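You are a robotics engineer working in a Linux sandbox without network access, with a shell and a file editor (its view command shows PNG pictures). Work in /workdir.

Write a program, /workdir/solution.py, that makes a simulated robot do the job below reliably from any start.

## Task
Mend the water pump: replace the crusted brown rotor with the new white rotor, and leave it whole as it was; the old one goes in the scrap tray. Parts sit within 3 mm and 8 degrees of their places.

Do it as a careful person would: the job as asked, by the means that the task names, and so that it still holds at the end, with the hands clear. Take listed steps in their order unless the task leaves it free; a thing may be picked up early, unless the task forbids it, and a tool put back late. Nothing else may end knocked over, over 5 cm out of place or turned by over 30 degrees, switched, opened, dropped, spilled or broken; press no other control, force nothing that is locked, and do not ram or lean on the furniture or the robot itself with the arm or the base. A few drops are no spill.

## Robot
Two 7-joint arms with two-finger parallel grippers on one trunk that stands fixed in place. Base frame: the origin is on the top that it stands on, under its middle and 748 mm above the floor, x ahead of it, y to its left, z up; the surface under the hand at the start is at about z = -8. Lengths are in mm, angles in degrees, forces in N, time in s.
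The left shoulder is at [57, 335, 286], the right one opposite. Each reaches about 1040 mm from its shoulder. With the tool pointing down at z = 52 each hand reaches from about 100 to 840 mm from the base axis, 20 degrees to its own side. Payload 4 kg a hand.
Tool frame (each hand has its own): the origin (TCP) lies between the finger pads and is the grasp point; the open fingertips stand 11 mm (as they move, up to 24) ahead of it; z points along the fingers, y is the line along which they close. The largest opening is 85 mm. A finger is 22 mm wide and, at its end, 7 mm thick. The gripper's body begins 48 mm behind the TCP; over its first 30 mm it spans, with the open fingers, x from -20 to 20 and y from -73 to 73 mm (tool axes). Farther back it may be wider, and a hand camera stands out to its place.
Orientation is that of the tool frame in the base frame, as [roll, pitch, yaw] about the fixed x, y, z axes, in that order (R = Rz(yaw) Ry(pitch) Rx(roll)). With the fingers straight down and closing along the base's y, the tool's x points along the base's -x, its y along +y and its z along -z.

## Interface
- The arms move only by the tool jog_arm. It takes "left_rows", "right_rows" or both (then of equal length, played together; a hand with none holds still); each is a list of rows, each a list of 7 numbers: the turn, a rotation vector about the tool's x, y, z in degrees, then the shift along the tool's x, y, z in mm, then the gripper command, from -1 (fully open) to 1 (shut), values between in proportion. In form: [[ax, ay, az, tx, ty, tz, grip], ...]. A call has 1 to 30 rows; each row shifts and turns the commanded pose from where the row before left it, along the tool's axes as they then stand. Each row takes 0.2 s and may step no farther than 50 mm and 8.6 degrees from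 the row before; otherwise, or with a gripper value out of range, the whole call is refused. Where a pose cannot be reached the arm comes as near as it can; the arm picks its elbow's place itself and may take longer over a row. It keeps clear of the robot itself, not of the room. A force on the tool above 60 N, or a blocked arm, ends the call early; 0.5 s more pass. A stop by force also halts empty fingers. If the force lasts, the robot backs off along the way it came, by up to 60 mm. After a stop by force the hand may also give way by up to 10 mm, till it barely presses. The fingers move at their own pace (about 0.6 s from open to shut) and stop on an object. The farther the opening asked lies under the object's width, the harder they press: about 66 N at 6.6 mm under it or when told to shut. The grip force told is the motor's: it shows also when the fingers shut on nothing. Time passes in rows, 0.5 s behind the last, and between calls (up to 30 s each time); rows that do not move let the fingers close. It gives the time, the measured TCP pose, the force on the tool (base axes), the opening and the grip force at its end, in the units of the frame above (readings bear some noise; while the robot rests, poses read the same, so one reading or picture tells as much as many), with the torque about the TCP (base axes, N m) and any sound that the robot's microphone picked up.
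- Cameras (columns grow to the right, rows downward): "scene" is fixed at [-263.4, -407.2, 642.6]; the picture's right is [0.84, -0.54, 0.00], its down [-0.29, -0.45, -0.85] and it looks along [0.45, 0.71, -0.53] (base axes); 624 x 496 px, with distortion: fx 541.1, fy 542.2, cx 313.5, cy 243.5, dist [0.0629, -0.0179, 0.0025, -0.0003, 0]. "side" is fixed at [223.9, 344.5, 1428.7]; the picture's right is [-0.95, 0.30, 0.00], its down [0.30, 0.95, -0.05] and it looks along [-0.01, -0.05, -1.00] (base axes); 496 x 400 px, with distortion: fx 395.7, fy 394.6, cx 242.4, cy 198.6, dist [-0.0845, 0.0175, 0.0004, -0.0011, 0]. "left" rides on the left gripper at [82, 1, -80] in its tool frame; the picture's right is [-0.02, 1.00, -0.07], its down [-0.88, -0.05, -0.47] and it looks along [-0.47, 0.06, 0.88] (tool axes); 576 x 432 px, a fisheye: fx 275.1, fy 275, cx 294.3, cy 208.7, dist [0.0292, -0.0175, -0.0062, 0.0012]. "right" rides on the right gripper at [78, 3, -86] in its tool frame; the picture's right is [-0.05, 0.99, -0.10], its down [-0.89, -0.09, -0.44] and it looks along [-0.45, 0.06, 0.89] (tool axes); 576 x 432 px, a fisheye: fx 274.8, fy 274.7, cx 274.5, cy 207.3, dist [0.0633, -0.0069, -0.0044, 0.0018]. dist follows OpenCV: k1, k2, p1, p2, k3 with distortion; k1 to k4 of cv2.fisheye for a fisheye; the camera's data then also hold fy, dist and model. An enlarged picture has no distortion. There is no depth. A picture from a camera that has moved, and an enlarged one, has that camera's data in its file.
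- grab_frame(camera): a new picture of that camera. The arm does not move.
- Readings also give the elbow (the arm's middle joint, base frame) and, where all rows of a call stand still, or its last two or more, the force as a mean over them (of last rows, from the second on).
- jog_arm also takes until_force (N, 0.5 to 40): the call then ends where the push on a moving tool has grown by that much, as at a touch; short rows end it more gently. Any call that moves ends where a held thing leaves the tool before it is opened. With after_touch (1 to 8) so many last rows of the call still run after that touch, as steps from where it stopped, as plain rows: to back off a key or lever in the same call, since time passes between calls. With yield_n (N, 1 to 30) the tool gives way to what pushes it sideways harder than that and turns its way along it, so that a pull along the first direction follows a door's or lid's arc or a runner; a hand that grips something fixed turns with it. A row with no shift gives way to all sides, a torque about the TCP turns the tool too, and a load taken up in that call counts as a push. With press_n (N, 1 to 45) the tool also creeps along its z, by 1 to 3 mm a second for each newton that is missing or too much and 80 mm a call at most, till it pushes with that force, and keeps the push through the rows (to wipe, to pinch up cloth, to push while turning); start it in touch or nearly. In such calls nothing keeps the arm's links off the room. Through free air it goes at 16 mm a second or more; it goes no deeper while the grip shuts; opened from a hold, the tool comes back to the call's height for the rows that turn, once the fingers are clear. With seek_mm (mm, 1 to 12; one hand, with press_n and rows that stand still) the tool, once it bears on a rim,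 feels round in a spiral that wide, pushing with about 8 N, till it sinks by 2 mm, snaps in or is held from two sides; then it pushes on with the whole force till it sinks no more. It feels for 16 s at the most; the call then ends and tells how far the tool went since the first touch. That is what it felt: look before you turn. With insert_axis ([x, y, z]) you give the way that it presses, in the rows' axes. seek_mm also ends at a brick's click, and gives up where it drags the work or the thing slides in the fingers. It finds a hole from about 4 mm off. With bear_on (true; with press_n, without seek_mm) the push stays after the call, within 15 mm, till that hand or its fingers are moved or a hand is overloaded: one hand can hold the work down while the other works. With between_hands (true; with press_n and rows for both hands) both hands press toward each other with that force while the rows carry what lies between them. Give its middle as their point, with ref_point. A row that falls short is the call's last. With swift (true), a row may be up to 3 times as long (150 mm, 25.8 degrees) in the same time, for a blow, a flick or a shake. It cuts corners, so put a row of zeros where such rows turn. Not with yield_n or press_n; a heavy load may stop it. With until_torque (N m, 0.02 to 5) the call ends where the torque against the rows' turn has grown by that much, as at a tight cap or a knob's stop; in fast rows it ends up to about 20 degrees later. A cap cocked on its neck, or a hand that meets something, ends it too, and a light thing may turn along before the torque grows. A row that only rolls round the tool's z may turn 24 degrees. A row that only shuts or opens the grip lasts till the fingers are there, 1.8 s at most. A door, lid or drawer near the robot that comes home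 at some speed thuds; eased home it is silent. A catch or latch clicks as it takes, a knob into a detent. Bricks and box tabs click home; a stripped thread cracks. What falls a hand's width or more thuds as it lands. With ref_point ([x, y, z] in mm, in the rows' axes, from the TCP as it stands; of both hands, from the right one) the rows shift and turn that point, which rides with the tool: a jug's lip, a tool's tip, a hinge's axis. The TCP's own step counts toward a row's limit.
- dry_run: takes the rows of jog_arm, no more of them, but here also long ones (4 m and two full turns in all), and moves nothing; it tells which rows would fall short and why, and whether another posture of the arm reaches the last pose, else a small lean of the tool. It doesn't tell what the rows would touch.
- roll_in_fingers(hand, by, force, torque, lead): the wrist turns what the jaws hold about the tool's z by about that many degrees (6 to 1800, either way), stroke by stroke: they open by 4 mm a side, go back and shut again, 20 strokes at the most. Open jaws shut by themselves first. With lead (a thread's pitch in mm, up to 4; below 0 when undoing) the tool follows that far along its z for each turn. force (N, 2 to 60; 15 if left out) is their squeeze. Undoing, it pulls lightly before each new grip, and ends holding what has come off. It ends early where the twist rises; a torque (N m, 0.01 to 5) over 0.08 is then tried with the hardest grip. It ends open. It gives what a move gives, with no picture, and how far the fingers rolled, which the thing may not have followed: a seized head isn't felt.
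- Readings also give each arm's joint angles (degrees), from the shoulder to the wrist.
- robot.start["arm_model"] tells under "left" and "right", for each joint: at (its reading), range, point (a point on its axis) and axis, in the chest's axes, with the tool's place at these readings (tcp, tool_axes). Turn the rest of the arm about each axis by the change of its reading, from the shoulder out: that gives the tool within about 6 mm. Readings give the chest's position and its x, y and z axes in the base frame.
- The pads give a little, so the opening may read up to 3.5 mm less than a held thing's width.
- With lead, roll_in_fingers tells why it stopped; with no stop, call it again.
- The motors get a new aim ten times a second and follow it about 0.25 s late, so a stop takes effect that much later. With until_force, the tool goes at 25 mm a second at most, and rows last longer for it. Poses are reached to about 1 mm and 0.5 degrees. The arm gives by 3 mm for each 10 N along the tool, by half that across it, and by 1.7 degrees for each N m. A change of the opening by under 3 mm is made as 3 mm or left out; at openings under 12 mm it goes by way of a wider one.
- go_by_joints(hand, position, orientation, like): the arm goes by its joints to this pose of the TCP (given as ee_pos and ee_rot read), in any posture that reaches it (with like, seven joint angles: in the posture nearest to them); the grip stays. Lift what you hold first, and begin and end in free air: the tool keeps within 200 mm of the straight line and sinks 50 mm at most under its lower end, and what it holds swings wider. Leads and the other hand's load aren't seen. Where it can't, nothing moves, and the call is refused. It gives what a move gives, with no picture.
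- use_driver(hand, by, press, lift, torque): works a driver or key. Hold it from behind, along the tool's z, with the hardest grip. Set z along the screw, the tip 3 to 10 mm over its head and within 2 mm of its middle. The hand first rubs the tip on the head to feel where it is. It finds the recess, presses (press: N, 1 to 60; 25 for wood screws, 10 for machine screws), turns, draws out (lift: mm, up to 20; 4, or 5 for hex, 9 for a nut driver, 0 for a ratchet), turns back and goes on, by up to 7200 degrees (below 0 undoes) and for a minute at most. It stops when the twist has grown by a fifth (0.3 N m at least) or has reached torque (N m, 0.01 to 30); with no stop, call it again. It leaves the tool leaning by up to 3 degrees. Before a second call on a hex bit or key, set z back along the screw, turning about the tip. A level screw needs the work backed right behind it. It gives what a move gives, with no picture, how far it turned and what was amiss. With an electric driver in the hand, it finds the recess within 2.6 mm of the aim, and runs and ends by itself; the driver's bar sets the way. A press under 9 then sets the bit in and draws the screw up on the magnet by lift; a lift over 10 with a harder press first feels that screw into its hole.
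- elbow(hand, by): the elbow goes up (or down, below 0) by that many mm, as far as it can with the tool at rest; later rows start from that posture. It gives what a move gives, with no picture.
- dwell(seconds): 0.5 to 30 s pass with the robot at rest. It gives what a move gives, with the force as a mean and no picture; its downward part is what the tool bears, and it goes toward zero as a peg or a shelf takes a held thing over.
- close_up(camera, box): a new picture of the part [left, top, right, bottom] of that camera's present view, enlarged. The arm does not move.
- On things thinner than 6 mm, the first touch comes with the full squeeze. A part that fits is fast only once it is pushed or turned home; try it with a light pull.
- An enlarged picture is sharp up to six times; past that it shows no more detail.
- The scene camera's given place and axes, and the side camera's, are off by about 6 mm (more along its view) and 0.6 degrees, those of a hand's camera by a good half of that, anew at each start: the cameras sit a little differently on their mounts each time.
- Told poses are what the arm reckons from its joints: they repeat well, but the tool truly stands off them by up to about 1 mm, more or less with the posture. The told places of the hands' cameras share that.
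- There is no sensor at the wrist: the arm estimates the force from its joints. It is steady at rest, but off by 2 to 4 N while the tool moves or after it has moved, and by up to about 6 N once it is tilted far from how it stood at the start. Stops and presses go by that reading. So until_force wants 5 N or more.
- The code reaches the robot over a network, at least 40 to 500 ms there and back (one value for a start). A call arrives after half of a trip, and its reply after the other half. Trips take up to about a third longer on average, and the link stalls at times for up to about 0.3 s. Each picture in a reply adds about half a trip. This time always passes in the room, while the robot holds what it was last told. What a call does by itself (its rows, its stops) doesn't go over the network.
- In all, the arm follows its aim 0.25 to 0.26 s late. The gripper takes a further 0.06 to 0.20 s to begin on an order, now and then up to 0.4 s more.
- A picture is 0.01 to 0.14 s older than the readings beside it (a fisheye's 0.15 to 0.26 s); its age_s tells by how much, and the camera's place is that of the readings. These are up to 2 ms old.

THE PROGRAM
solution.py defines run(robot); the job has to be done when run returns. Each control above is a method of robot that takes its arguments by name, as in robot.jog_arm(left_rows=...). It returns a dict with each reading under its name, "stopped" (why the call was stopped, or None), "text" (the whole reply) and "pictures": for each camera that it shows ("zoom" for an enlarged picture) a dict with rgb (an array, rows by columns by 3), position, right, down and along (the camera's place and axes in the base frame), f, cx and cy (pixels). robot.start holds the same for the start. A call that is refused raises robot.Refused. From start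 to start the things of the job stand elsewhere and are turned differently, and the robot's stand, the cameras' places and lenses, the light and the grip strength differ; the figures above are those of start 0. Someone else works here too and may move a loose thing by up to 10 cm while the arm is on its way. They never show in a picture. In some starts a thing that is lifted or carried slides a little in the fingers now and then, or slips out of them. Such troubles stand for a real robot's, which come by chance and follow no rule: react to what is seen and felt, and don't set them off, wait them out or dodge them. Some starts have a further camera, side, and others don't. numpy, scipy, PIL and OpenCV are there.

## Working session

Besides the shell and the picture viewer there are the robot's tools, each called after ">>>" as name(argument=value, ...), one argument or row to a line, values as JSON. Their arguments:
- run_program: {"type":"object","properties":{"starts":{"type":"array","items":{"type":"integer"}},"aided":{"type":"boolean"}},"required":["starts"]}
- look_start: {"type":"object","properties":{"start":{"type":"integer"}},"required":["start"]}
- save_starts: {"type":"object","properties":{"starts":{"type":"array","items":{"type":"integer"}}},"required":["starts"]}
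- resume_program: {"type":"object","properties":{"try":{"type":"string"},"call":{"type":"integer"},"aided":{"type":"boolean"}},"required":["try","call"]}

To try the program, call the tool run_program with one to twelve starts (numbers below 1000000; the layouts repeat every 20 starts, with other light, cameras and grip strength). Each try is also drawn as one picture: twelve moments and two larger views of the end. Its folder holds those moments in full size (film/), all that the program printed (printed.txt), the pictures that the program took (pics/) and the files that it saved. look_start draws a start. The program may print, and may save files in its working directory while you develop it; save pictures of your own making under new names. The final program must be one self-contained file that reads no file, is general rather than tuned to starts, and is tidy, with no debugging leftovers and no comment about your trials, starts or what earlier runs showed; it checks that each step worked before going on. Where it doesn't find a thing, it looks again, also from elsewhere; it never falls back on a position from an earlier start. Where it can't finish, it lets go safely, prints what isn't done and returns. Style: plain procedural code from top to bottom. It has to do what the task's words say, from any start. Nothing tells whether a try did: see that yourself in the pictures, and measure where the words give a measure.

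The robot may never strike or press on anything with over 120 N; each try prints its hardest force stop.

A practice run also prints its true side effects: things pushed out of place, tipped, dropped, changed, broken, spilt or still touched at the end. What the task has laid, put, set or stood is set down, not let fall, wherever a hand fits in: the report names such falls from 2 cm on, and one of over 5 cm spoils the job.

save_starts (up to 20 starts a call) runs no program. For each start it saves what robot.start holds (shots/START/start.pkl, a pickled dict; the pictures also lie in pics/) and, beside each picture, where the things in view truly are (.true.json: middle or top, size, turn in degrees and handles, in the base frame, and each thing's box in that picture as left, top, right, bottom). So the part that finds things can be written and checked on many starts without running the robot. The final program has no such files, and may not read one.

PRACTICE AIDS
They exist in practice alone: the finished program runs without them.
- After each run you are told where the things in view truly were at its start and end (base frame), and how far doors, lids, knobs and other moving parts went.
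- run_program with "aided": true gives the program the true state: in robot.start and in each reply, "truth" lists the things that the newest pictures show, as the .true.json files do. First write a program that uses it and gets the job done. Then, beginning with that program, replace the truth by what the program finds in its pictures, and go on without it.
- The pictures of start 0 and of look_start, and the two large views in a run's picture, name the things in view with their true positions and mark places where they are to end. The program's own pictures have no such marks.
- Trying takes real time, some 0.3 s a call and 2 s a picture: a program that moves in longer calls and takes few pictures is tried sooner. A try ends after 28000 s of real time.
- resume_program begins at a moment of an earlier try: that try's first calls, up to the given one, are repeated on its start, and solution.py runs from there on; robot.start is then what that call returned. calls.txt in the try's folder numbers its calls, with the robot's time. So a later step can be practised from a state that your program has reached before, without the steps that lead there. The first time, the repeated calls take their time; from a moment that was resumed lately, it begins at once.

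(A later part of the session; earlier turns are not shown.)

```bash
cd /workdir && cat src/h_find.py
```

```text
# ---------------------------------------------------------------- finding things

def view_poses(job, hand, place, height, yaw):
    """Tool poses from which the hand's camera sees a place, the handiest first."""
    def cost(choice):
        offset, turn = choice
        out = np.linalg.norm(place[:2] + offset - job.shoulder[hand][:2])
        return np.linalg.norm(offset) + 0.9 * abs(turn) + 2.5 * max(0, 270 - out)

    offsets = [np.zeros(2)] + [out * turned(z=way)[:2, 0] for out in (60, 130, 220) for way in range(0, 360, 45)]
    for offset, turn in sorted(itertools.product(offsets, range(-180, 180, 30)), key=cost):
        pose = pointing_down(place + [*offset, height], yaw + turn)
        camera = hand_camera(job, hand, pose)
        ray = (place - camera["position"]) @ pose[:3, :3]
        if (ray[0] > -0.52 * ray[2] and in_frame(camera, project(camera, place), 60) and in_reach(job, hand, [pose], 25)
                and beyond_table(job, pose) < 45 and clearance(job, [pose], hand_balls(85)) > 12
                and from_arm(job, hand, pose, np.zeros(2)) > 70):
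            yield pose


def look_at(job, hand, place, height, yaw=None):
    """Take a hand to where its camera sees a place; tells whether it could."""
    if yaw is None:
        yaw = arm_bearing(job, hand, place)
    poses = view_poses(job, hand, np.array(place, float), height, yaw)
    return any(travel(job, hand, pose) for pose in itertools.islice(poses, 5))


def within_arms(job):
    """The part of the map that the hands can work on."""
    reach = np.min([np.linalg.norm(MAP - shoulder[:2], axis=2) for shoulder in job.shoulder.values()], axis=0)
    return (reach < 700) & (MAP[..., 0] > -100)


def roam(job, near, others=()):
    """Take a camera over some places, then over what it hasn't shown yet, the nearest first.
    Yields the hand that looks and its wide picture."""
    unseen = np.exp(-np.linalg.norm(MAP - near, axis=2) / 200) * within_arms(job)
    unseen *= np.all([beside(block, MAP) > 20 for block in blocks(job)], axis=0)
    places = itertools.chain([near], others)
    for _ in range(24):
        unseen *= (job.beyond < 0) | ~job.charted
        place = next(places, next(peaks(cv2.GaussianBlur(unseen, (0, 0), 25), -1, 1)))
        unseen[np.linalg.norm(MAP - place, axis=2) < 90] *= 0.2
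        hands = [hand for hand in (job.main, other(job.main)) if hand not in job.held]
        hands.sort(key=lambda hand: np.linalg.norm(job.shoulder[hand][:2] - place) > 720)
        hand = next((hand for hand in hands if look_at(job, hand, [*place, job.table], 310)), None)
        if hand:
            picture = wide_picture(job, hand)
            shown = (depth_in(top_view(job, picture)[1]) > 35) & ~hidden_by(job, picture, blocks(job), 20)
            unseen[shown & (np.linalg.norm(MAP - picture["position"][:2], axis=2) < 280)] *= 0.05
            yield hand, picture


def spun(name, pose):
    """The pose at the turns about the part's axis that look different."""
    spins = (0, 10, -10, 20, -20, 30) if "vanes" in PARTS[name] else (0,)
    return [pose @ make_pose(0, turned(z=spin)) for spin in spins]


def sight(job, hand, name, pose, span, rise=0, tips=()):
    """Fit a part near a pose to a new picture; it may be off in height by rise, and perhaps tipped about
    the fingers' closing line by one of the tips. Gives (match, pose)."""
    part = visible(job, name)
    picture = close_picture(job, hand, middle_of(part, pose), np.hypot(part["radius"], part["height"] / 2) + span + 3)
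    starts = [shifted(start, z=z) for start in spun(name, pose) for z in range(-rise, rise + 1, 3)]
    fit = best_fit(part, starts, picture, span, (rise, 0))
    log_fit(job, "sight", name, picture, fit, pose) #DBG
    if tips and fit[0] < 0.9:
        x, y, z = tool_pose(job, hand)[:3, :3].T
        starts = [nudged(part, fit[1] if fit[0] > FOUND else pose, np.r_[0, 0, 0, tip * y]) for tip in tips]
        tipped = best_fit(part, starts, picture, span, (5, 5), np.array([x, z]))
        log_fit(job, "tipped", name, picture, tipped, pose) #DBG
        if tipped[0] > fit[0] + 0.06 and max(apart(tipped[1], fit[1])) > 1.3:
            return tipped
    return fit


def visible(job, name):
    """The part without the edges that the pump hides while the part is in it."""
    part = PARTS[name]
    if name in job.fitted and "vanes" in part:
        return dict(part, tubes=part["tubes"][1:], rims=part["rims"][2:])
    return part


def calibrate(job, hand, name, pose):
    """Find how the hand's camera sits on its bracket, from several views of a part at a known height."""
    part, views = PARTS[name], []
    place, way = middle_of(part, pose), arm_bearing(job, hand, pose[:, 3])
    turn = np.copysign(100, wrap(yaw_and_swing(job.aim[hand])[0] - way))
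    for height, aside, yaw in ((90, 0, way + turn), (170, 70, way), (90, 0, way - turn), (90, 0, way)):
        if look_at(job, hand, place + aside * turned(z=way + 180)[:, 0], height, yaw):
            score, seen = sight(job, hand, name, pose, 18, 15)
            if score > FOUND:
                views.append((hand_camera(job, hand, tool_pose(job, hand)), middle_of(part, seen)))
    if len(views) < 2:
        raise Mishap(f"the {name} isn't where it seemed to be")

    def misses(x):
        errors = [x[:6] / [4, 4, 8, 0.4, 0.4, 0.4]]
        for camera, seen in views:
            true = remounted(camera, x[:6])
            errors.append(((place + [*x[6:], 0] - true["position"]) @ camera_axes(true)
                           - (seen - camera["position"]) @ camera_axes(camera)) / 0.4)
        return np.concatenate(errors)

    x = least_squares(misses, np.zeros(8), loss="soft_l1").x
    log("calibrated", hand, x, misses(x)[6:] * 0.4) #DBG
    job.mount[hand] = x[:6]
    return shifted(pose, *x[6:])


def touch_top(job, hand, pose):
    """The height of the strainer's top, by a light touch with shut fingers."""
    top = pointing_down(apply(pose, [0, 0, PARTS["strainer"]["height"] + fingertip(12)]), yaw_and_swing(job.aim[hand])[0])
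    set_opening(job, hand, 12)
    touched = travel(job, hand, shifted(top, z=26)) and move(job, hand, shifted(top, z=-20), 1.6, until_force=6)
    height = tool_pose(job, hand)[2, 3] - fingertip(12)
    move(job, hand, shifted(job.aim[hand], z=40))
    set_opening(job, hand, 85)
    if not touched:
        raise Mishap("the pump isn't where it seemed to be")
    return height


def hand_for(job, place):
    return min(HANDS, key=lambda hand: abs(np.linalg.norm(job.shoulder[hand][:2] - place[:2]) - 500))


def spot_pump(job):
    """The rough pose of the green strainer on the pump."""
    fixed = [picture for camera, picture in job.robot.start["pictures"].items() if camera not in HANDS]
    guesses = green_places(job, fixed + list(job.lens.values()))[:2] or [np.array([230.0, 0.0])]
    job.main, job.pump = hand_for(job, guesses[0]), None
    for hand, picture in roam(job, guesses[0], guesses[1:]):
        job.tray = tray_in(job, picture) or job.tray
        for place in green_places(job, [picture])[:3]:
            score, pose = sight(job, hand, "strainer", make_pose([*place, job.table + STRAINER["seat"]]), 24, 24)
            if score > FOUND:
                job.pump = make_pose(pose[:3, 3], turned(z=pump_yaw(job, picture, pose[:2, 3])))
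                chart(job, picture)
                return pose
        chart(job, picture)
    raise Missing("the pump is nowhere to be seen")


def find_pump(job):
    """Find the pump's exact place, and with it the table's height."""
    pose, seat = spot_pump(job), STRAINER["seat"]
    job.main = hand_for(job, pose[:, 3])
    for height in (260, 130):
        if not look_at(job, job.main, pose[:3, 3], height):
            raise Mishap("the pump is out of reach")
        score, pose = sight(job, job.main, "strainer", pose, 18, 15)
        if score < FOUND:
            raise Mishap("the pump isn't where it seemed to be")
    job.table = touch_top(job, job.main, pose) - seat - STRAINER["height"]
    place = calibrate(job, job.main, "strainer", make_pose([*pose[:2, 3], job.table + seat]))[:2, 3]
    look_at(job, job.main, [*place, job.table], 310)
    picture = wide_picture(job, job.main)
    job.pump = make_pose([*place, job.table], turned(z=pump_yaw(job, picture, place)))
    chart(job, picture)
    log("pump", job.pump, "table", job.table) #DBG


def find_tray(job):
    near = job.pump[:2, 3] if job.tray is None else np.array(job.tray[:2])
    for _, picture in roam(job, near):
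        tray = tray_in(job, picture)
        job.tray = tray or job.tray
        chart(job, picture)
        if tray:
            log("tray", tray) #DBG
            return
    raise Missing("the scrap tray is nowhere to be seen")


def resting(name, place, turn):
    """The pose of a part that rests, so turned, with its middle over a place."""
    part = PARTS[name]
    low = min(z * turn[2, 2] - radius * np.hypot(*turn[:2, 2]) for radius, z in [(0, 0), *part["rims"]])
    return make_pose(place - np.r_[turn[:2, 2] * part["height"] / 2, low], turn)


def identify(job, picture, name, place):
    """Fit a part, standing or lying near a place, to a picture. Gives (match, pose)."""
    part = PARTS[name]
    fits = [best_fit(part, spun(name, resting(name, place, np.eye(3))), picture, 21, (1, 0))]
    for tilt in part["rests"] if fits[0][0] < SURE else ():
        poses = [resting(name, place, turned(z=way) @ turned(y=tilt)) for way in range(0, 360, 5 if tilt < 180 else 360)]
        play = (1, 3 * (tilt < 180))
        fits.append(best_fit(part, spun(name, best_fit(part, poses, picture, 21, play)[1]), picture, 2, play))
    log("scores", [fit[0] * 100 for fit in fits]) #DBG
    log_fit(job, "identify", name, picture, max(fits, key=first), make_pose(place)) #DBG
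    return max(fits, key=first)


def nooks(job):
    """Places in the tray and on the pump's board, which the map doesn't show."""
    x, y, yaw, length, width = job.tray
    corners = np.array([[a, b, 1] for a in (-1, 1) for b in (-1, 1)])
    return [*apply(make_pose([x, y, job.table], turned(z=yaw)), corners * [0.4 * length, 0.4 * width, TRAY_FLOOR]),
            *apply(job.pump, corners * [55, 22, BOARD])]


def footing(job, picture, name, spot):
    """The place on the table under a part that covers a spot of the map."""
    eye = np.array(picture["position"])
    return np.r_[spot + (eye[:2] - spot) * PARTS[name]["radius"] / (eye[2] - job.table), job.table]


def likely_places(job, picture, name, tried):
    """Where in a wide picture a loose part may be, the likeliest first."""
    near = job.last_seen.get(name, job.pump[:2, 3])
    depth = depth_in(chart(job, picture)) * within_arms(job)
    alone = patches(job.clutter | ~job.charted, 18 ** 2, 100 ** 2)
    doubt = abs(depth - PARTS[name]["radius"] - 3) + 0.2 * job.beyond.clip(0) - 6 * job.seen - 8 * alone
    choices = [(on_map(doubt, spot), footing(job, picture, name, spot)) for spot in peaks(depth, 9, 45)]
    if name in job.last_seen:
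        choices += [(6, place) for place in nooks(job) if np.linalg.norm(place[:2] - near) < 150]
    choices = [(odds + 0.02 * np.linalg.norm(place[:2] - near)
                + 8 * sum(np.linalg.norm((place - old)[:2]) < 25 for old in tried), place) for odds, place in choices]
    log_map(job, picture, [np.r_[p[:2], o] for o, p in sorted(choices, key=first)[:8]]) #DBG
    return [place for odds, place in sorted(choices, key=first)[:3] if odds < 8 + len(tried)]


def glimpses(job, name, near):
    """Places where the fixed cameras show a loose part."""
    for camera in sorted(set(job.robot.start["pictures"]) - set(HANDS)):
        wide = call(job, "grab_frame", camera=camera)["pictures"][camera]
        things = ~bare_table(*top_view(job, wide)) & ~hidden_by(job, wide, blocks(job), 10)
        depth = depth_in(patches(opened(things, 7), 18 ** 2, 110 ** 2)) * within_arms(job) * ((job.beyond < 30) | ~job.charted)
        spots = sorted(peaks(depth, 9, 45), key=lambda spot: np.linalg.norm(spot - near))
        for place in (footing(job, wide, name, spot) for spot in spots[:8]):
            if in_frame(wide, project(wide, place), 6):
                score, pose = identify(job, with_edges(zoom(job, camera, wide, place + [0, 0, 20], 55)), name, place)
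                if score > FOUND - 0.05:
                    job.last_seen[name] = pose[:2, 3]
                    yield pose[:2, 3]


def back_in_pump(job, name):
    """Whether a part that was lost over the pump has dropped into its seat."""
    seat = shifted(job.pump, z=PARTS[name]["seat"])
    if not look_at(job, job.main, middle_of(PARTS[name], seat), 110):
        return False
    job.fitted.insert(0, name)
    if sight(job, job.main, name, seat, 3)[0] < FOUND + 0.1:
        job.fitted.remove(name)
    return name in job.fitted


def find_part(job, name):
    """Search the table for a loose part. The cover and the ring may turn out to have parted."""
    near, tried = job.last_seen.get(name, job.pump[:2, 3]), list(job.empty)
    pieces = ["cover", "filter ring"] * ("halves" in PARTS[name])
    if name in job.last_seen and np.linalg.norm(near - job.pump[:2, 3]) < 40 and back_in_pump(job, name):
        return
    for hand, wide in roam(job, near, glimpses(job, name, near)):
        for place in likely_places(job, wide, name, tried):
            tried.append(place)
            picture = close_picture(job, hand, place + [0, 0, 20], 55)
            if picture is None:
                continue
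            depths = (0,) if job.mount[hand].any() else (-7, 0, 7)
            score, pose, found = max(((*identify(job, remounted(picture, [0, 0, depth, 0, 0, 0]), piece, place), piece)
                                      for piece in [name, *pieces] for depth in depths), key=first)
            if score > FOUND:
                job.loose[found], job.last_seen[found] = pose, pose[:2, 3]
                chart(job, wide)
                if found == name:
                    return
                job.to_fit[-2:-1] = pieces
                job.last_seen.update({piece: near for piece in pieces if piece != found})
                raise Mishap("the ring has come off the cover")
    raise Missing(f"the {name} is nowhere to be seen")


def find_strays(job):
    for name in ["old rotor", *job.to_fit]:
        if name not in [*job.fitted, *job.loose, *map(first, job.held.values())]:
            find_part(job, name)
```

```bash
cd /workdir && cat src/i_task.py src/y_begin.py
```

```text
# ---------------------------------------------------------------- taking and putting parts

def whereabouts(job, name):
    return shifted(job.pump, z=PARTS[name]["seat"]) if name in job.fitted else job.loose[name]


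def awkwardness(job, hand, name, tool):
    """A cost for gripping or leaving a part at a tool pose: little room for the hand or the arm, a long turn of
    the wrist, a lean. After setbacks, chance adds to it, so that other poses get their turn."""
    balls = np.vstack([hand_balls(PARTS[name]["width"] + spare) for spare in (0, SPARE)])
    skip = ("pump", *job.fitted) if name in job.fitted else (name,)
    if over_table(job, tool, balls) < 2.5 or not in_reach(job, hand, [tool, shifted(tool, z=HOVER + 15)], 4):
        return np.inf
    room = clearance(job, [shifted(tool, z=z) for z in np.linspace(0, HOVER, 4)], balls, skip)
    trunk, other_arm = (from_arm(job, hand, tool, place) for place in (np.zeros(2), job.shoulder[other(hand)]))
    if room < 0.5 or trunk < 25:
        return np.inf
    turn, lean = abs(arm_posture(job, hand, [tool])[2][0]), 180 - tilt_of(tool)
    sideways = abs(tool[:3, 2] @ turned(z=arm_bearing(job, hand, tool[:, 3]))[:, 1])
    crowding = (12 * max(0, 12 - room) + 2 * max(0, 130 - trunk) + max(0, 220 - other_arm)
                + max(0, beyond_table(job, tool) + 2 * lean) / 2)
    return crowding + turn / 2 + lean + 40 * sideways + job.chance.uniform(0, 25) * max(0, job.setbacks - 1)


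def handiest(choices, costs):
    return [choices[i] for i in np.argsort(costs)[:10] if costs[i] < np.inf]


def grips(job, hand, name, pose, manner):
    """Tool poses in which the hand can grip a part, the handiest first. The manner is "straight" from above,
    "righting" (leaning so that the part can be turned up by a quarter) or "anyhow"."""
    part, tilt, heading = PARTS[name], tilt_of(pose), bearing(pose[:, 2])
    if manner != "anyhow" and (manner == "straight") != (tilt < 6):
        return []
    turn_up = (tilt if tilt < 110 else tilt - 90) * (manner == "righting")
    leans = (0,) if manner == "straight" else turn_up / 2 + np.array([0, 6, -6, 12, -12, 24, -24])
    if 6 < tilt < 174:
        ways = [way for lean in leans for way in ((heading, -lean), (heading + 180, lean))]
    elif manner == "straight" and "vanes" in part:
        ways = [(bearing(pose[:, 0]) + turn, 0) for turn in range(0, 360, 60)]
    else:
        ways = itertools.product(arm_bearing(job, hand, job.pump[:, 3]) + np.arange(0, 360, 20),
                                 {side * lean for lean in leans for side in (1, -1)})
    middle = apply(pose, [0, 0, part["hold" if manner == "straight" else "waist"]])
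    tools, costs = [], []
    for yaw, lean in ways:
        tools.append(pointing_down(middle, yaw, lean) @ make_pose([0, 0, part["bite"] - fingertip(part["width"])]))
        standing = shifted(np.linalg.inv(pose) @ tools[-1], z=job.table)
        stands = turn_up != tilt or over_table(job, standing, hand_balls(part["width"])) > 3
        costs.append(awkwardness(job, hand, name, tools[-1]) + 2 * abs(abs(lean) - turn_up / 2) if stands else np.inf)
    return handiest(tools, costs)


def look_again(job, hand, name, pose, span):
    """A part's exact pose, close to where it was."""
    score, found = sight(job, hand, name, pose, span, tips=(0, 5, -5) * (name in job.loose))
    if score < FOUND:
        job.loose.pop(name, None)
        job.empty.append(middle_of(PARTS[name], pose))
        raise Mishap(f"the {name} isn't where it was")
    if name in job.loose:
        job.loose[name] = found
    return found


def grasp(job, hand, name, manner):
    """Close a hand on a part; tells whether the hand could get at it."""
    part, pose = PARTS[name], whereabouts(job, name)
    if not job.mount[hand].any() and grips(job, hand, name, pose, manner):
        pose = calibrate(job, hand, name, job.loose.pop(name))
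        job.loose[name] = pose
    for _ in range(3):
        tool = next((tool for tool in grips(job, hand, name, pose, manner)
                     if travel(job, hand, shifted(tool, z=HOVER), [tool])), None)
        if tool is None:
            return False
        set_opening(job, hand, part["width"] + SPARE)
        grip, before, pose = np.linalg.inv(pose) @ tool, pose, look_again(job, hand, name, pose, 12)
        if np.all(np.array(apart(before, pose)) < [4, 10]):
            break
    settle(job, hand, shifted(pose @ grip, z=HOVER), 1)
    if move(job, hand, pose @ grip, 5, until_force=9):
        raise Mishap(f"the fingers met something on their way to the {name}")
    jog(job, hand, [job.aim[hand]])
    score, seen = sight(job, hand, name, pose, 4, tips=(0, 5, -5) * (name in job.loose))
    if score > FOUND:
        pose = seen
    elif not job.setbacks:
        raise Mishap(f"the {name} doesn't show between the fingers")
    settle(job, hand, pose @ grip)
    set_opening(job, hand, part["width"] - 12)
    if abs(gap(job, hand) - part["width"]) > 4:
        set_opening(job, hand, part["width"] + SPARE)
        raise Mishap(f"the fingers missed the {name}")
    if name in job.fitted:
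        job.pump[:2, 3] = (job.pump[:2, 3] + pose[:2, 3]) / 2
        job.fitted.remove(name)
    job.loose.pop(name, None)
    job.held[hand] = name, np.linalg.inv(tool_pose(job, hand)) @ pose
    move(job, hand, shifted(job.aim[hand], z=16), 2.5)
    move(job, hand, shifted(job.aim[hand], z=part["guide"]), 8)
    return True


def check_load(job, hand):
    """See how the held part sits in the fingers now."""
    name, load = job.held[hand]
    if gap(job, hand) < PARTS[name]["width"] - 9:
        lose(job, hand)
    score, pose = sight(job, hand, name, tool_pose(job, hand) @ load, 10, tips=range(-28, 29, 4))
    if score > FOUND:
        job.held[hand] = name, np.linalg.inv(tool_pose(job, hand)) @ pose


def held_straight(job, hand):
    """Whether the held part is upright in the fingers, with their tips high enough to put it into the pump."""
    name, load = job.held[hand]
    part = PARTS[name]
    corners = apply(np.linalg.inv(load), [[x, 0, fingertip(part["width"])] for x in (-11, 11)])
    return tilt_of(load) > 165 and corners[:, 2].min() > part["hold"] - part["bite"] - 2.5


def placing(job, hand, place, yaw, tip=0):
    """The tool pose, at a yaw, that rests the held part on a place, upright or tipped over."""
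    name, load = job.held[hand]
    turn = turned(z=yaw) @ turned(y=tip) @ turned(z=-bearing(load[1]) - 90)
    return resting(name, place, turn) @ np.linalg.inv(load)


def let_go(job, hand):
    name, load = job.held.pop(hand)
    job.last_seen[name] = (tool_pose(job, hand) @ load)[:2, 3]
    set_opening(job, hand, PARTS[name]["width"] + SPARE)
    move(job, hand, shifted(job.aim[hand], z=HOVER), 15)


def put_down(job, hand, places, lying=False):
    """Leave the held part on one of some places, the first preferred; tells whether the hand could get to any."""
    name, load = job.held[hand]
    tips = PARTS[name]["rests"][0] * np.array([1, -1]) if lying else (0, 11, -11)
    choices, costs = [], []
    for (rank, place), yaw, tip in itertools.product(enumerate(places), range(0, 360, 20), tips):
        tool = placing(job, hand, place, yaw, tip)
        cost = awkwardness(job, hand, name, tool) + 6 * rank + 8 * abs(tip)
        if cost < np.inf and (not lying or grips(job, hand, name, tool @ load, "righting")):
            choices.append((tool, place, yaw, tip))
            costs.append(cost)
    for tool, place, yaw, tip in handiest(choices, costs):
        if travel(job, hand, shifted(tool, z=LOW + 5), [tool]):
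            break
    else:
        return False
    check_load(job, hand)
    tool = placing(job, hand, place, yaw, tip)
    move(job, hand, shifted(tool, z=LOW))
    touched = move(job, hand, shifted(tool, z=7), 5, until_force=9) or feel_down(job, hand, shifted(tool, z=-6))
    if not touched or tool_pose(job, hand)[2, 3] > tool[2, 3] + 4:
        raise Mishap(f"the {name} found no footing")
    job.loose[name] = placing(job, hand, place, yaw, tip * lying) @ job.held[hand][1]
    let_go(job, hand)
    return True


def free_spots(job, hands):
    """Places with plenty of bare table round them that the hands can reach, the best first."""
    room = depth_in(job.seen & ~job.clutter & (job.beyond < 0))
    for block in blocks(job):
        room = np.minimum(room, beside(block, MAP) - 0.1 * min(block[6], 400))
    worth = room.clip(0, 75) - 0.1 * np.linalg.norm(MAP - job.pump[:2, 3], axis=2)
    worth -= 0.2 * (120 - MAP[..., 0]).clip(0)
    for hand in hands:
        worth -= 0.5 * (abs(np.linalg.norm(MAP - job.shoulder[hand][:2], axis=2) - 470) - 120).clip(0)
    spots = itertools.islice(peaks(np.where(room > 36, worth, -999), -999, 45), 14)
    return [np.r_[spot, job.table] for spot in spots]


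def park(job, hand, hands):
    """Stand the held part on a free spot where the hands can take it."""
    if not any(put_down(job, hand, free_spots(job, hands), lying) for lying in (False, True)):
        raise Mishap(f"there is no room for the {job.held[hand][0]}")


def fetch(job, hand, name):
    """Get a part upright into a hand, gripped straight from above; till that can be done, either hand moves it."""
    for _ in range(6):
        if hand in job.held and held_straight(job, hand):
            return
        for holder in list(job.held):
            park(job, holder, {hand, holder})
        helpers = (hand,) if name in job.fitted else (hand, other(hand))
        if not any(grasp(job, helper, name, manner) for manner in ("straight", "righting", "anyhow") for helper in helpers):
            break
    raise Mishap(f"no hand can get at the {name}")


# ---------------------------------------------------------------- the steps of the job

def open_pump(job):
    """Pull off what lies over the old rotor, from the top down, and stand it on the table."""
    for hand in list(job.held):
        park(job, hand, [hand])
    for name in job.fitted[:-1]:
        if not grasp(job, job.main, name, "straight"):
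            raise Mishap(f"the {name} is out of reach")
        park(job, job.main, [job.main])


def in_tray(job, name):
    return name in job.loose and beside((*job.tray, 0, 0), middle_of(PARTS[name], job.loose[name])) < -10


def scrap(job, name):
    """Stand a part in the middle of the tray, till it is seen there."""
    for _ in range(4):
        for hand in list(job.held):
            park(job, hand, [hand])
        find_tray(job)
        if in_tray(job, name):
            return
        place = np.array([*job.tray[:2], job.table + TRAY_FLOOR])
        tool = pointing_down(place + [0, 0, 57], arm_bearing(job, job.main, place))
        hand = job.main if in_reach(job, job.main, [tool], 10) else other(job.main)
        if name in job.fitted:
            fetch(job, job.main, name)
        fetch(job, hand, name)
        if not put_down(job, hand, [place]):
            raise Mishap("the scrap tray is out of reach")
        look_again(job, hand, name, job.loose[name], 6)
    raise Mishap(f"the {name} doesn't stay in the scrap tray")


def insert(job, name):
    """Lower a part into its seat in the pump, turned as it was, and let it go."""
    hand, part = job.main, PARTS[name]
    fetch(job, hand, name)
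    seat, way = shifted(job.pump, z=part["seat"]), arm_bearing(job, hand, job.pump[:, 3])
    turn = wrap(yaw_and_swing(seat @ np.linalg.inv(job.held[hand][1]))[0] - way)
    for yaw in (way + ((turn + 30) % 60 - 30 if "vanes" in part else turn), way):
        tool = placing(job, hand, seat[:3, 3], yaw)
        if travel(job, hand, shifted(tool, z=part["guide"] + 16), [tool]):
            break
    else:
        raise Mishap("the pump is out of reach")
    check_load(job, hand)
    if not held_straight(job, hand):
        raise Mishap(f"the {name} has slid in the fingers")
    tool = placing(job, hand, seat[:3, 3], yaw)
    settle(job, hand, shifted(tool, z=part["guide"] + 4))
    feel_down(job, hand, shifted(tool, z=-3), 8)
    log("high", tool_pose(job, hand)[:3, 3] - tool[:3, 3]) #DBG
    if tool_pose(job, hand)[2, 3] > tool[2, 3] + 3:
        jog(job, hand, [job.aim[hand]] * 10, press_n=9, seek_mm=4)
        miss = tool_pose(job, hand)[:3, 3] - tool[:3, 3]
        log("sought", miss) #DBG
        if miss[2] > 3:
            raise Mishap(f"the {name} doesn't go in")
        job.pump[:2, 3] += miss[:2] / 2
        move(job, hand, shifted(job.aim[hand], z=3))
    let_go(job, hand)
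    job.fitted.insert(0, name)


def push_home(job, name):
    """Press on a part in the pump with shut fingers, and feel that its top is as low as it should be."""
    hand, part = job.main, PARTS[name]
    top = apply(job.pump, [0, 0, part["seat"] + part["height"]])
    tool = pointing_down(top + [0, 0, fingertip(0)], yaw_and_swing(job.aim[hand])[0])
    set_opening(job, hand, 0)
    if not travel(job, hand, shifted(tool, z=10), [tool]):
        raise Mishap("the pump is out of reach")
    if not feel_down(job, hand, shifted(tool, z=-5)):
        job.fitted.remove(name)
        raise Mishap(f"the {name} isn't in the pump")
    log("top", tool_pose(job, hand)[:3, 3] - tool[:3, 3]) #DBG
    if tool_pose(job, hand)[2, 3] < tool[2, 3] + 3.5:
        jog(job, hand, [job.aim[hand]] * 10, press_n=44)
    proud = tool_pose(job, hand)[2, 3] - tool[2, 3]
    log("pressed", tool_pose(job, hand)[:3, 3] - tool[:3, 3]) #DBG
    move(job, hand, shifted(tool, z=HOVER), 8)
    if proud > (1.5 if job.heard[-1:] == ["snap"] or "snaps" not in part else 0.4):
        raise Mishap(f"the {name} doesn't go home")


def close_pump(job):
    """Put the next part into the pump."""
    name = job.to_fit[0]
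    job.heard.clear()
    insert(job, name)
    push_home(job, name)
    job.to_fit.remove(name)


def lift_hands(job):
    for hand in HANDS:
        job.aim[hand] = tool_pose(job, hand)
        if job.aim[hand][2, 3] < CRUISE - 20:
            move(job, hand, shifted(job.aim[hand], z=min(HOVER, CRUISE - job.aim[hand][2, 3])), 8)


def attempt(job, step, *arguments):
    """Do a step; if it goes wrong, find what has strayed and do it again from there."""
    for setbacks in range(TRIES):
        job.setbacks = setbacks
        try:
            log("STEP", step.__name__, *arguments) #DBG
            if setbacks:
                lift_hands(job)
            if step not in (find_pump, find_tray):
                find_strays(job)
            step(job, *arguments)
            return
        except Mishap as mishap:
            log_mishap() #DBG
            if setbacks == TRIES - 1 or isinstance(mishap, Missing):
                raise


def withdraw(job):
    """Set down whatever is still held, and take the hands clear."""
    for hand in list(job.held):
        with suppress(Mishap):
            lift_hands(job)
            park(job, hand, [hand])
    for hand in list(job.held):
        with suppress(Mishap):
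            feel_down(job, hand, shifted(job.aim[hand], z=job.table - job.aim[hand][2, 3]))
            let_go(job, hand)
    with suppress(Mishap):
        lift_hands(job)


def begin(robot):
    """All that the program keeps in mind while it works."""
    nowhere = np.zeros(MAP.shape[:2], bool)
    job = SimpleNamespace(
        robot=robot, readings=dict(robot.start), heard=[], bumps=[], empty=[], drawn_in=set(),
        setbacks=0, chance=np.random.default_rng(0),
        aim={}, opening={}, lens={}, mount={}, shoulder={}, roll_sign={},
        table=-8.0, pump=None, tray=None, charted=nowhere.copy(), seen=nowhere.copy(), clutter=nowhere.copy(),
        beyond=np.ones(nowhere.shape),
        held={}, loose={}, last_seen={}, fitted=["strainer", "cover with the ring", "old rotor"],
        to_fit=["new rotor", "cover with the ring", "strainer"])
    chest = make_pose(robot.start["chest position"], np.array(robot.start["chest axes"]).T)
    for hand in HANDS:
        arm = robot.start["arm_model"][hand]
        job.aim[hand], job.opening[hand], job.mount[hand] = tool_pose(job, hand), 85, np.zeros(6)
        job.shoulder[hand] = apply(chest, [*arm["point"][0][:2], arm["point"][1][2]])
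        job.roll_sign[hand] = -np.sign(np.dot(arm["axis"][6], arm["tool_axes"][2]))
    job.main = min(HANDS, key=lambda hand: abs(job.aim[hand][1, 3]))
    for hand in (other(job.main), job.main):
        job.lens[hand] = wide_picture(job, hand)
    for picture in robot.start["pictures"].values():
        job.tray = job.tray or tray_in(job, picture)
    for picture in job.lens.values():
        chart(job, picture)
    return job


def run(robot):
    job = begin(robot)
    try:
        draw_in(job, job.main)
        attempt(job, find_pump)
        attempt(job, find_tray)
        attempt(job, open_pump)
        attempt(job, scrap, "old rotor")
        while job.to_fit:
            attempt(job, close_pump)
        attempt(job, scrap, "old rotor")
        print("The pump is mended and the old rotor is in the scrap tray.")
    except Mishap as why:
        undone = ["the old rotor isn't in the scrap tray"] * (not in_tray(job, "old rotor"))
        undone += [f"the {name} isn't fitted" for name in job.to_fit]
        print(f"Stopped, as {why}. Not done: {'; '.join(undone) or 'the last check'}.")
    withdraw(job)
    log_end(job) #DBG
```

```bash
cd /workdir && cat dev/dbg.py; cat L; cat dev/ed.py; cat dev/show.py; ls runs | tail -15; ls runs/025_start74 | head -30
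```

```text
# ================= development logging
import sys, pickle, time as _time, os
_D = SimpleNamespace(n=0, k=0, f=None, mishaps=[], t=0, truth={}, heard=[])
def _fmt(a):
    if isinstance(a, np.ndarray) and a.shape == (4, 4):
        down = a[2, 2] < -0.3
        return "<%.1f %.1f %.1f y%.0f t%.1f>" % (*a[:3, 3], bearing(a[:, 0]), tilt_of(a))
    if isinstance(a, (np.ndarray, tuple, list)):
        try: return "[" + " ".join("%.1f" % v for v in np.ravel(a)) + "]"
        except Exception: return str(a)
    if isinstance(a, float): return "%.2f" % a
    return str(a)
def log(*a):
    if _D.f is None: _D.f = open("log.txt", "w")
    _D.f.write("%d " % _D.n + " ".join(_fmt(x) for x in a) + "\n"); _D.f.flush()
def log_call(job, control, arguments, r):
    _D.n += 1; _D.t = r.get("time", _D.t)
    for t in r.get("truth", []) if r.get("pictures") else []: _D.truth[t["name"]] = (_D.n, t)
    if control in ("grab_frame", "close_up"): return
    if control == "dry_run":
        if "fall short" in r["text"]: log("  .dry", r["text"][:260].replace("\n", " "))
        return
    h = arguments.get("hand") or ("left" if "left_rows" in arguments else "right")
    heard = [l for l in r["text"].split("\n") if l.startswith("heard")]
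    if heard: _D.heard.append("%d:%s" % (_D.n, heard[0][7:30]))
    why = (r.get("stopped") or "")
    log("  .", control[:3], h[0], "t%.0f" % _D.t, len(arguments.get(h + "_rows", [])), tool_pose(job, h), "F", r[h + "_ft_force"], "g%.1f" % gap(job, h),
        "q3=%.0f q7=%.0f" % tuple(r[h + "_joint angles"][2::4]), "e%.0f" % np.linalg.norm(job.shoulder[h] + arm_joints(job, h, tool_pose(job, h)[None])[0][0] - r[h + "_elbow"]), "UF" if "as was asked" in why else why[:200], *heard)
_TN = {"new rotor": "new white rotor", "old rotor": "crusted brown rotor", "cover with the ring": "chamber cover", "cover": "chamber cover"}
def log_fit(job, tag, name, picture, fit, guess):
    _D.k += 1
    n, t = _D.truth.get(_TN.get(name, name), (0, None))
    log("fit%d" % _D.k, tag, name, float(fit[0]), fit[1], "d", fit[1][:3, 3] - guess[:3, 3], *(["TRUE", t["centre"], t["yaw"], t["tilt"]] if t and n == _D.n else []))
    if picture is not None:
        p = {k: v for k, v in picture.items() if k not in ("slope", "maps")}
        pickle.dump((_D.n, tag, name, name in job.fitted, p, fit, guess, job.table), open("f%03d.pkl" % _D.k, "wb"))
def log_map(job, picture, spots):
    tint, shown = top_view(job, picture); im = np.clip(np.exp(tint) * 170, 0, 255).astype(np.uint8) * shown[..., None]
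    im[job.seen, 1] = np.maximum(70, np.minimum(255, im[job.seen, 1] * 1.25)); im[job.clutter, 0] = 255; im[job.beyond > 0, 2] = 200
    for i, s in enumerate(spots): cv2.putText(im, str(i), tuple(int(v) for v in ((s[:2] - MAP_CORNER) / CELL)[::-1]), 0, 0.5, (0, 0, 255), 1)
    cv2.imwrite("map%03d.png" % _D.n, im[::-1, ::-1, ::-1]); log("spots", *spots[:6])
def log_mishap():
    e = sys.exc_info()[1]; log("MISHAP", e); _D.mishaps.append("%d:%s" % (_D.n, str(e)[:50]))
def log_end(job):
    print("calls", _D.n, "t", _D.t, "heard", *_D.heard, "| mishaps", *_D.mishaps[:8])
#!/bin/bash
awk -v a=$2 -v b=$3 '$1>=a && $1<=b' /workdir/runs/$1/log.txt | grep -v "scores\|spots\|identify.* 0\.[0-4][0-9] <" | sed 's/F \[[^]]*\] //; s/; the commanded.*//' | cut -c1-${4:-170}; echo
def sub(f,a,b,n=1):
    f='/workdir/src/'+f.removesuffix('.py')+'.py'; s=open(f).read(); assert a in s,(f,a); open(f,'w').write(s.replace(a,b,n))
def fn(f,name,new):
    "replace a whole top-level function"
    import re
    f='/workdir/src/'+f.removesuffix('.py')+'.py'; s=open(f).read(); a=s.index('def '+name+'(');  m=re.search(r'\n\n\n|\Z',s[a:]); b=a+m.start()
    open(f,'w').write(s[:a]+new.strip('\n')+s[b:] if new else s[:a]+s[b+3:])
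from viz import *
def loadfit(run,k):
    n,tag,name,fitted,p,fit,guess,table=pickle.load(open(f'/workdir/runs/{run}/f{k:03d}.pkl','rb'))
    job=SimpleNamespace(fitted=[name] if fitted else [],table=table)
    return SimpleNamespace(n=n,tag=tag,name=name,part=visible(job,name),p=with_edges(p),score=fit[0],pose=fit[1],guess=guess,job=job)
if __name__=='__main__':
    ims=[]
    for a in sys.argv[1:]:
        if '_' in a: run=a; continue
        f=loadfit(run,int(a)); ims.append(draw(f.part,f.pose,f.p,f'{run[9:]}:{a} {f.tag} {f.score:.2f}',1.25))
    sheet(ims,min(4,len(ims)),440)
022_start134
022_start154
022_start74
023_start108
024_start108
025_start108
025_start131
025_start134
025_start140
025_start141
025_start142
025_start143
025_start149
025_start154
025_start74
calls.txt
f001.pkl
f002.pkl
f003.pkl
f004.pkl
f005.pkl
f006.pkl
f007.pkl
f008.pkl
f009.pkl
f010.pkl
f011.pkl
f012.pkl
f013.pkl
f014.pkl
f015.pkl
f016.pkl
f017.pkl
f018.pkl
f019.pkl
f020.pkl
f021.pkl
f022.pkl
f023.pkl
f024.pkl
f025.pkl
f026.pkl
f027.pkl
f028.pkl
f029.pkl
```

```bash
cd /workdir && ./L runs/025_start74 130 370 150 | head -150
```

```text
awk: fatal: cannot open file `/workdir/runs/runs/025_start74/log.txt' for reading: No such file or directory
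```

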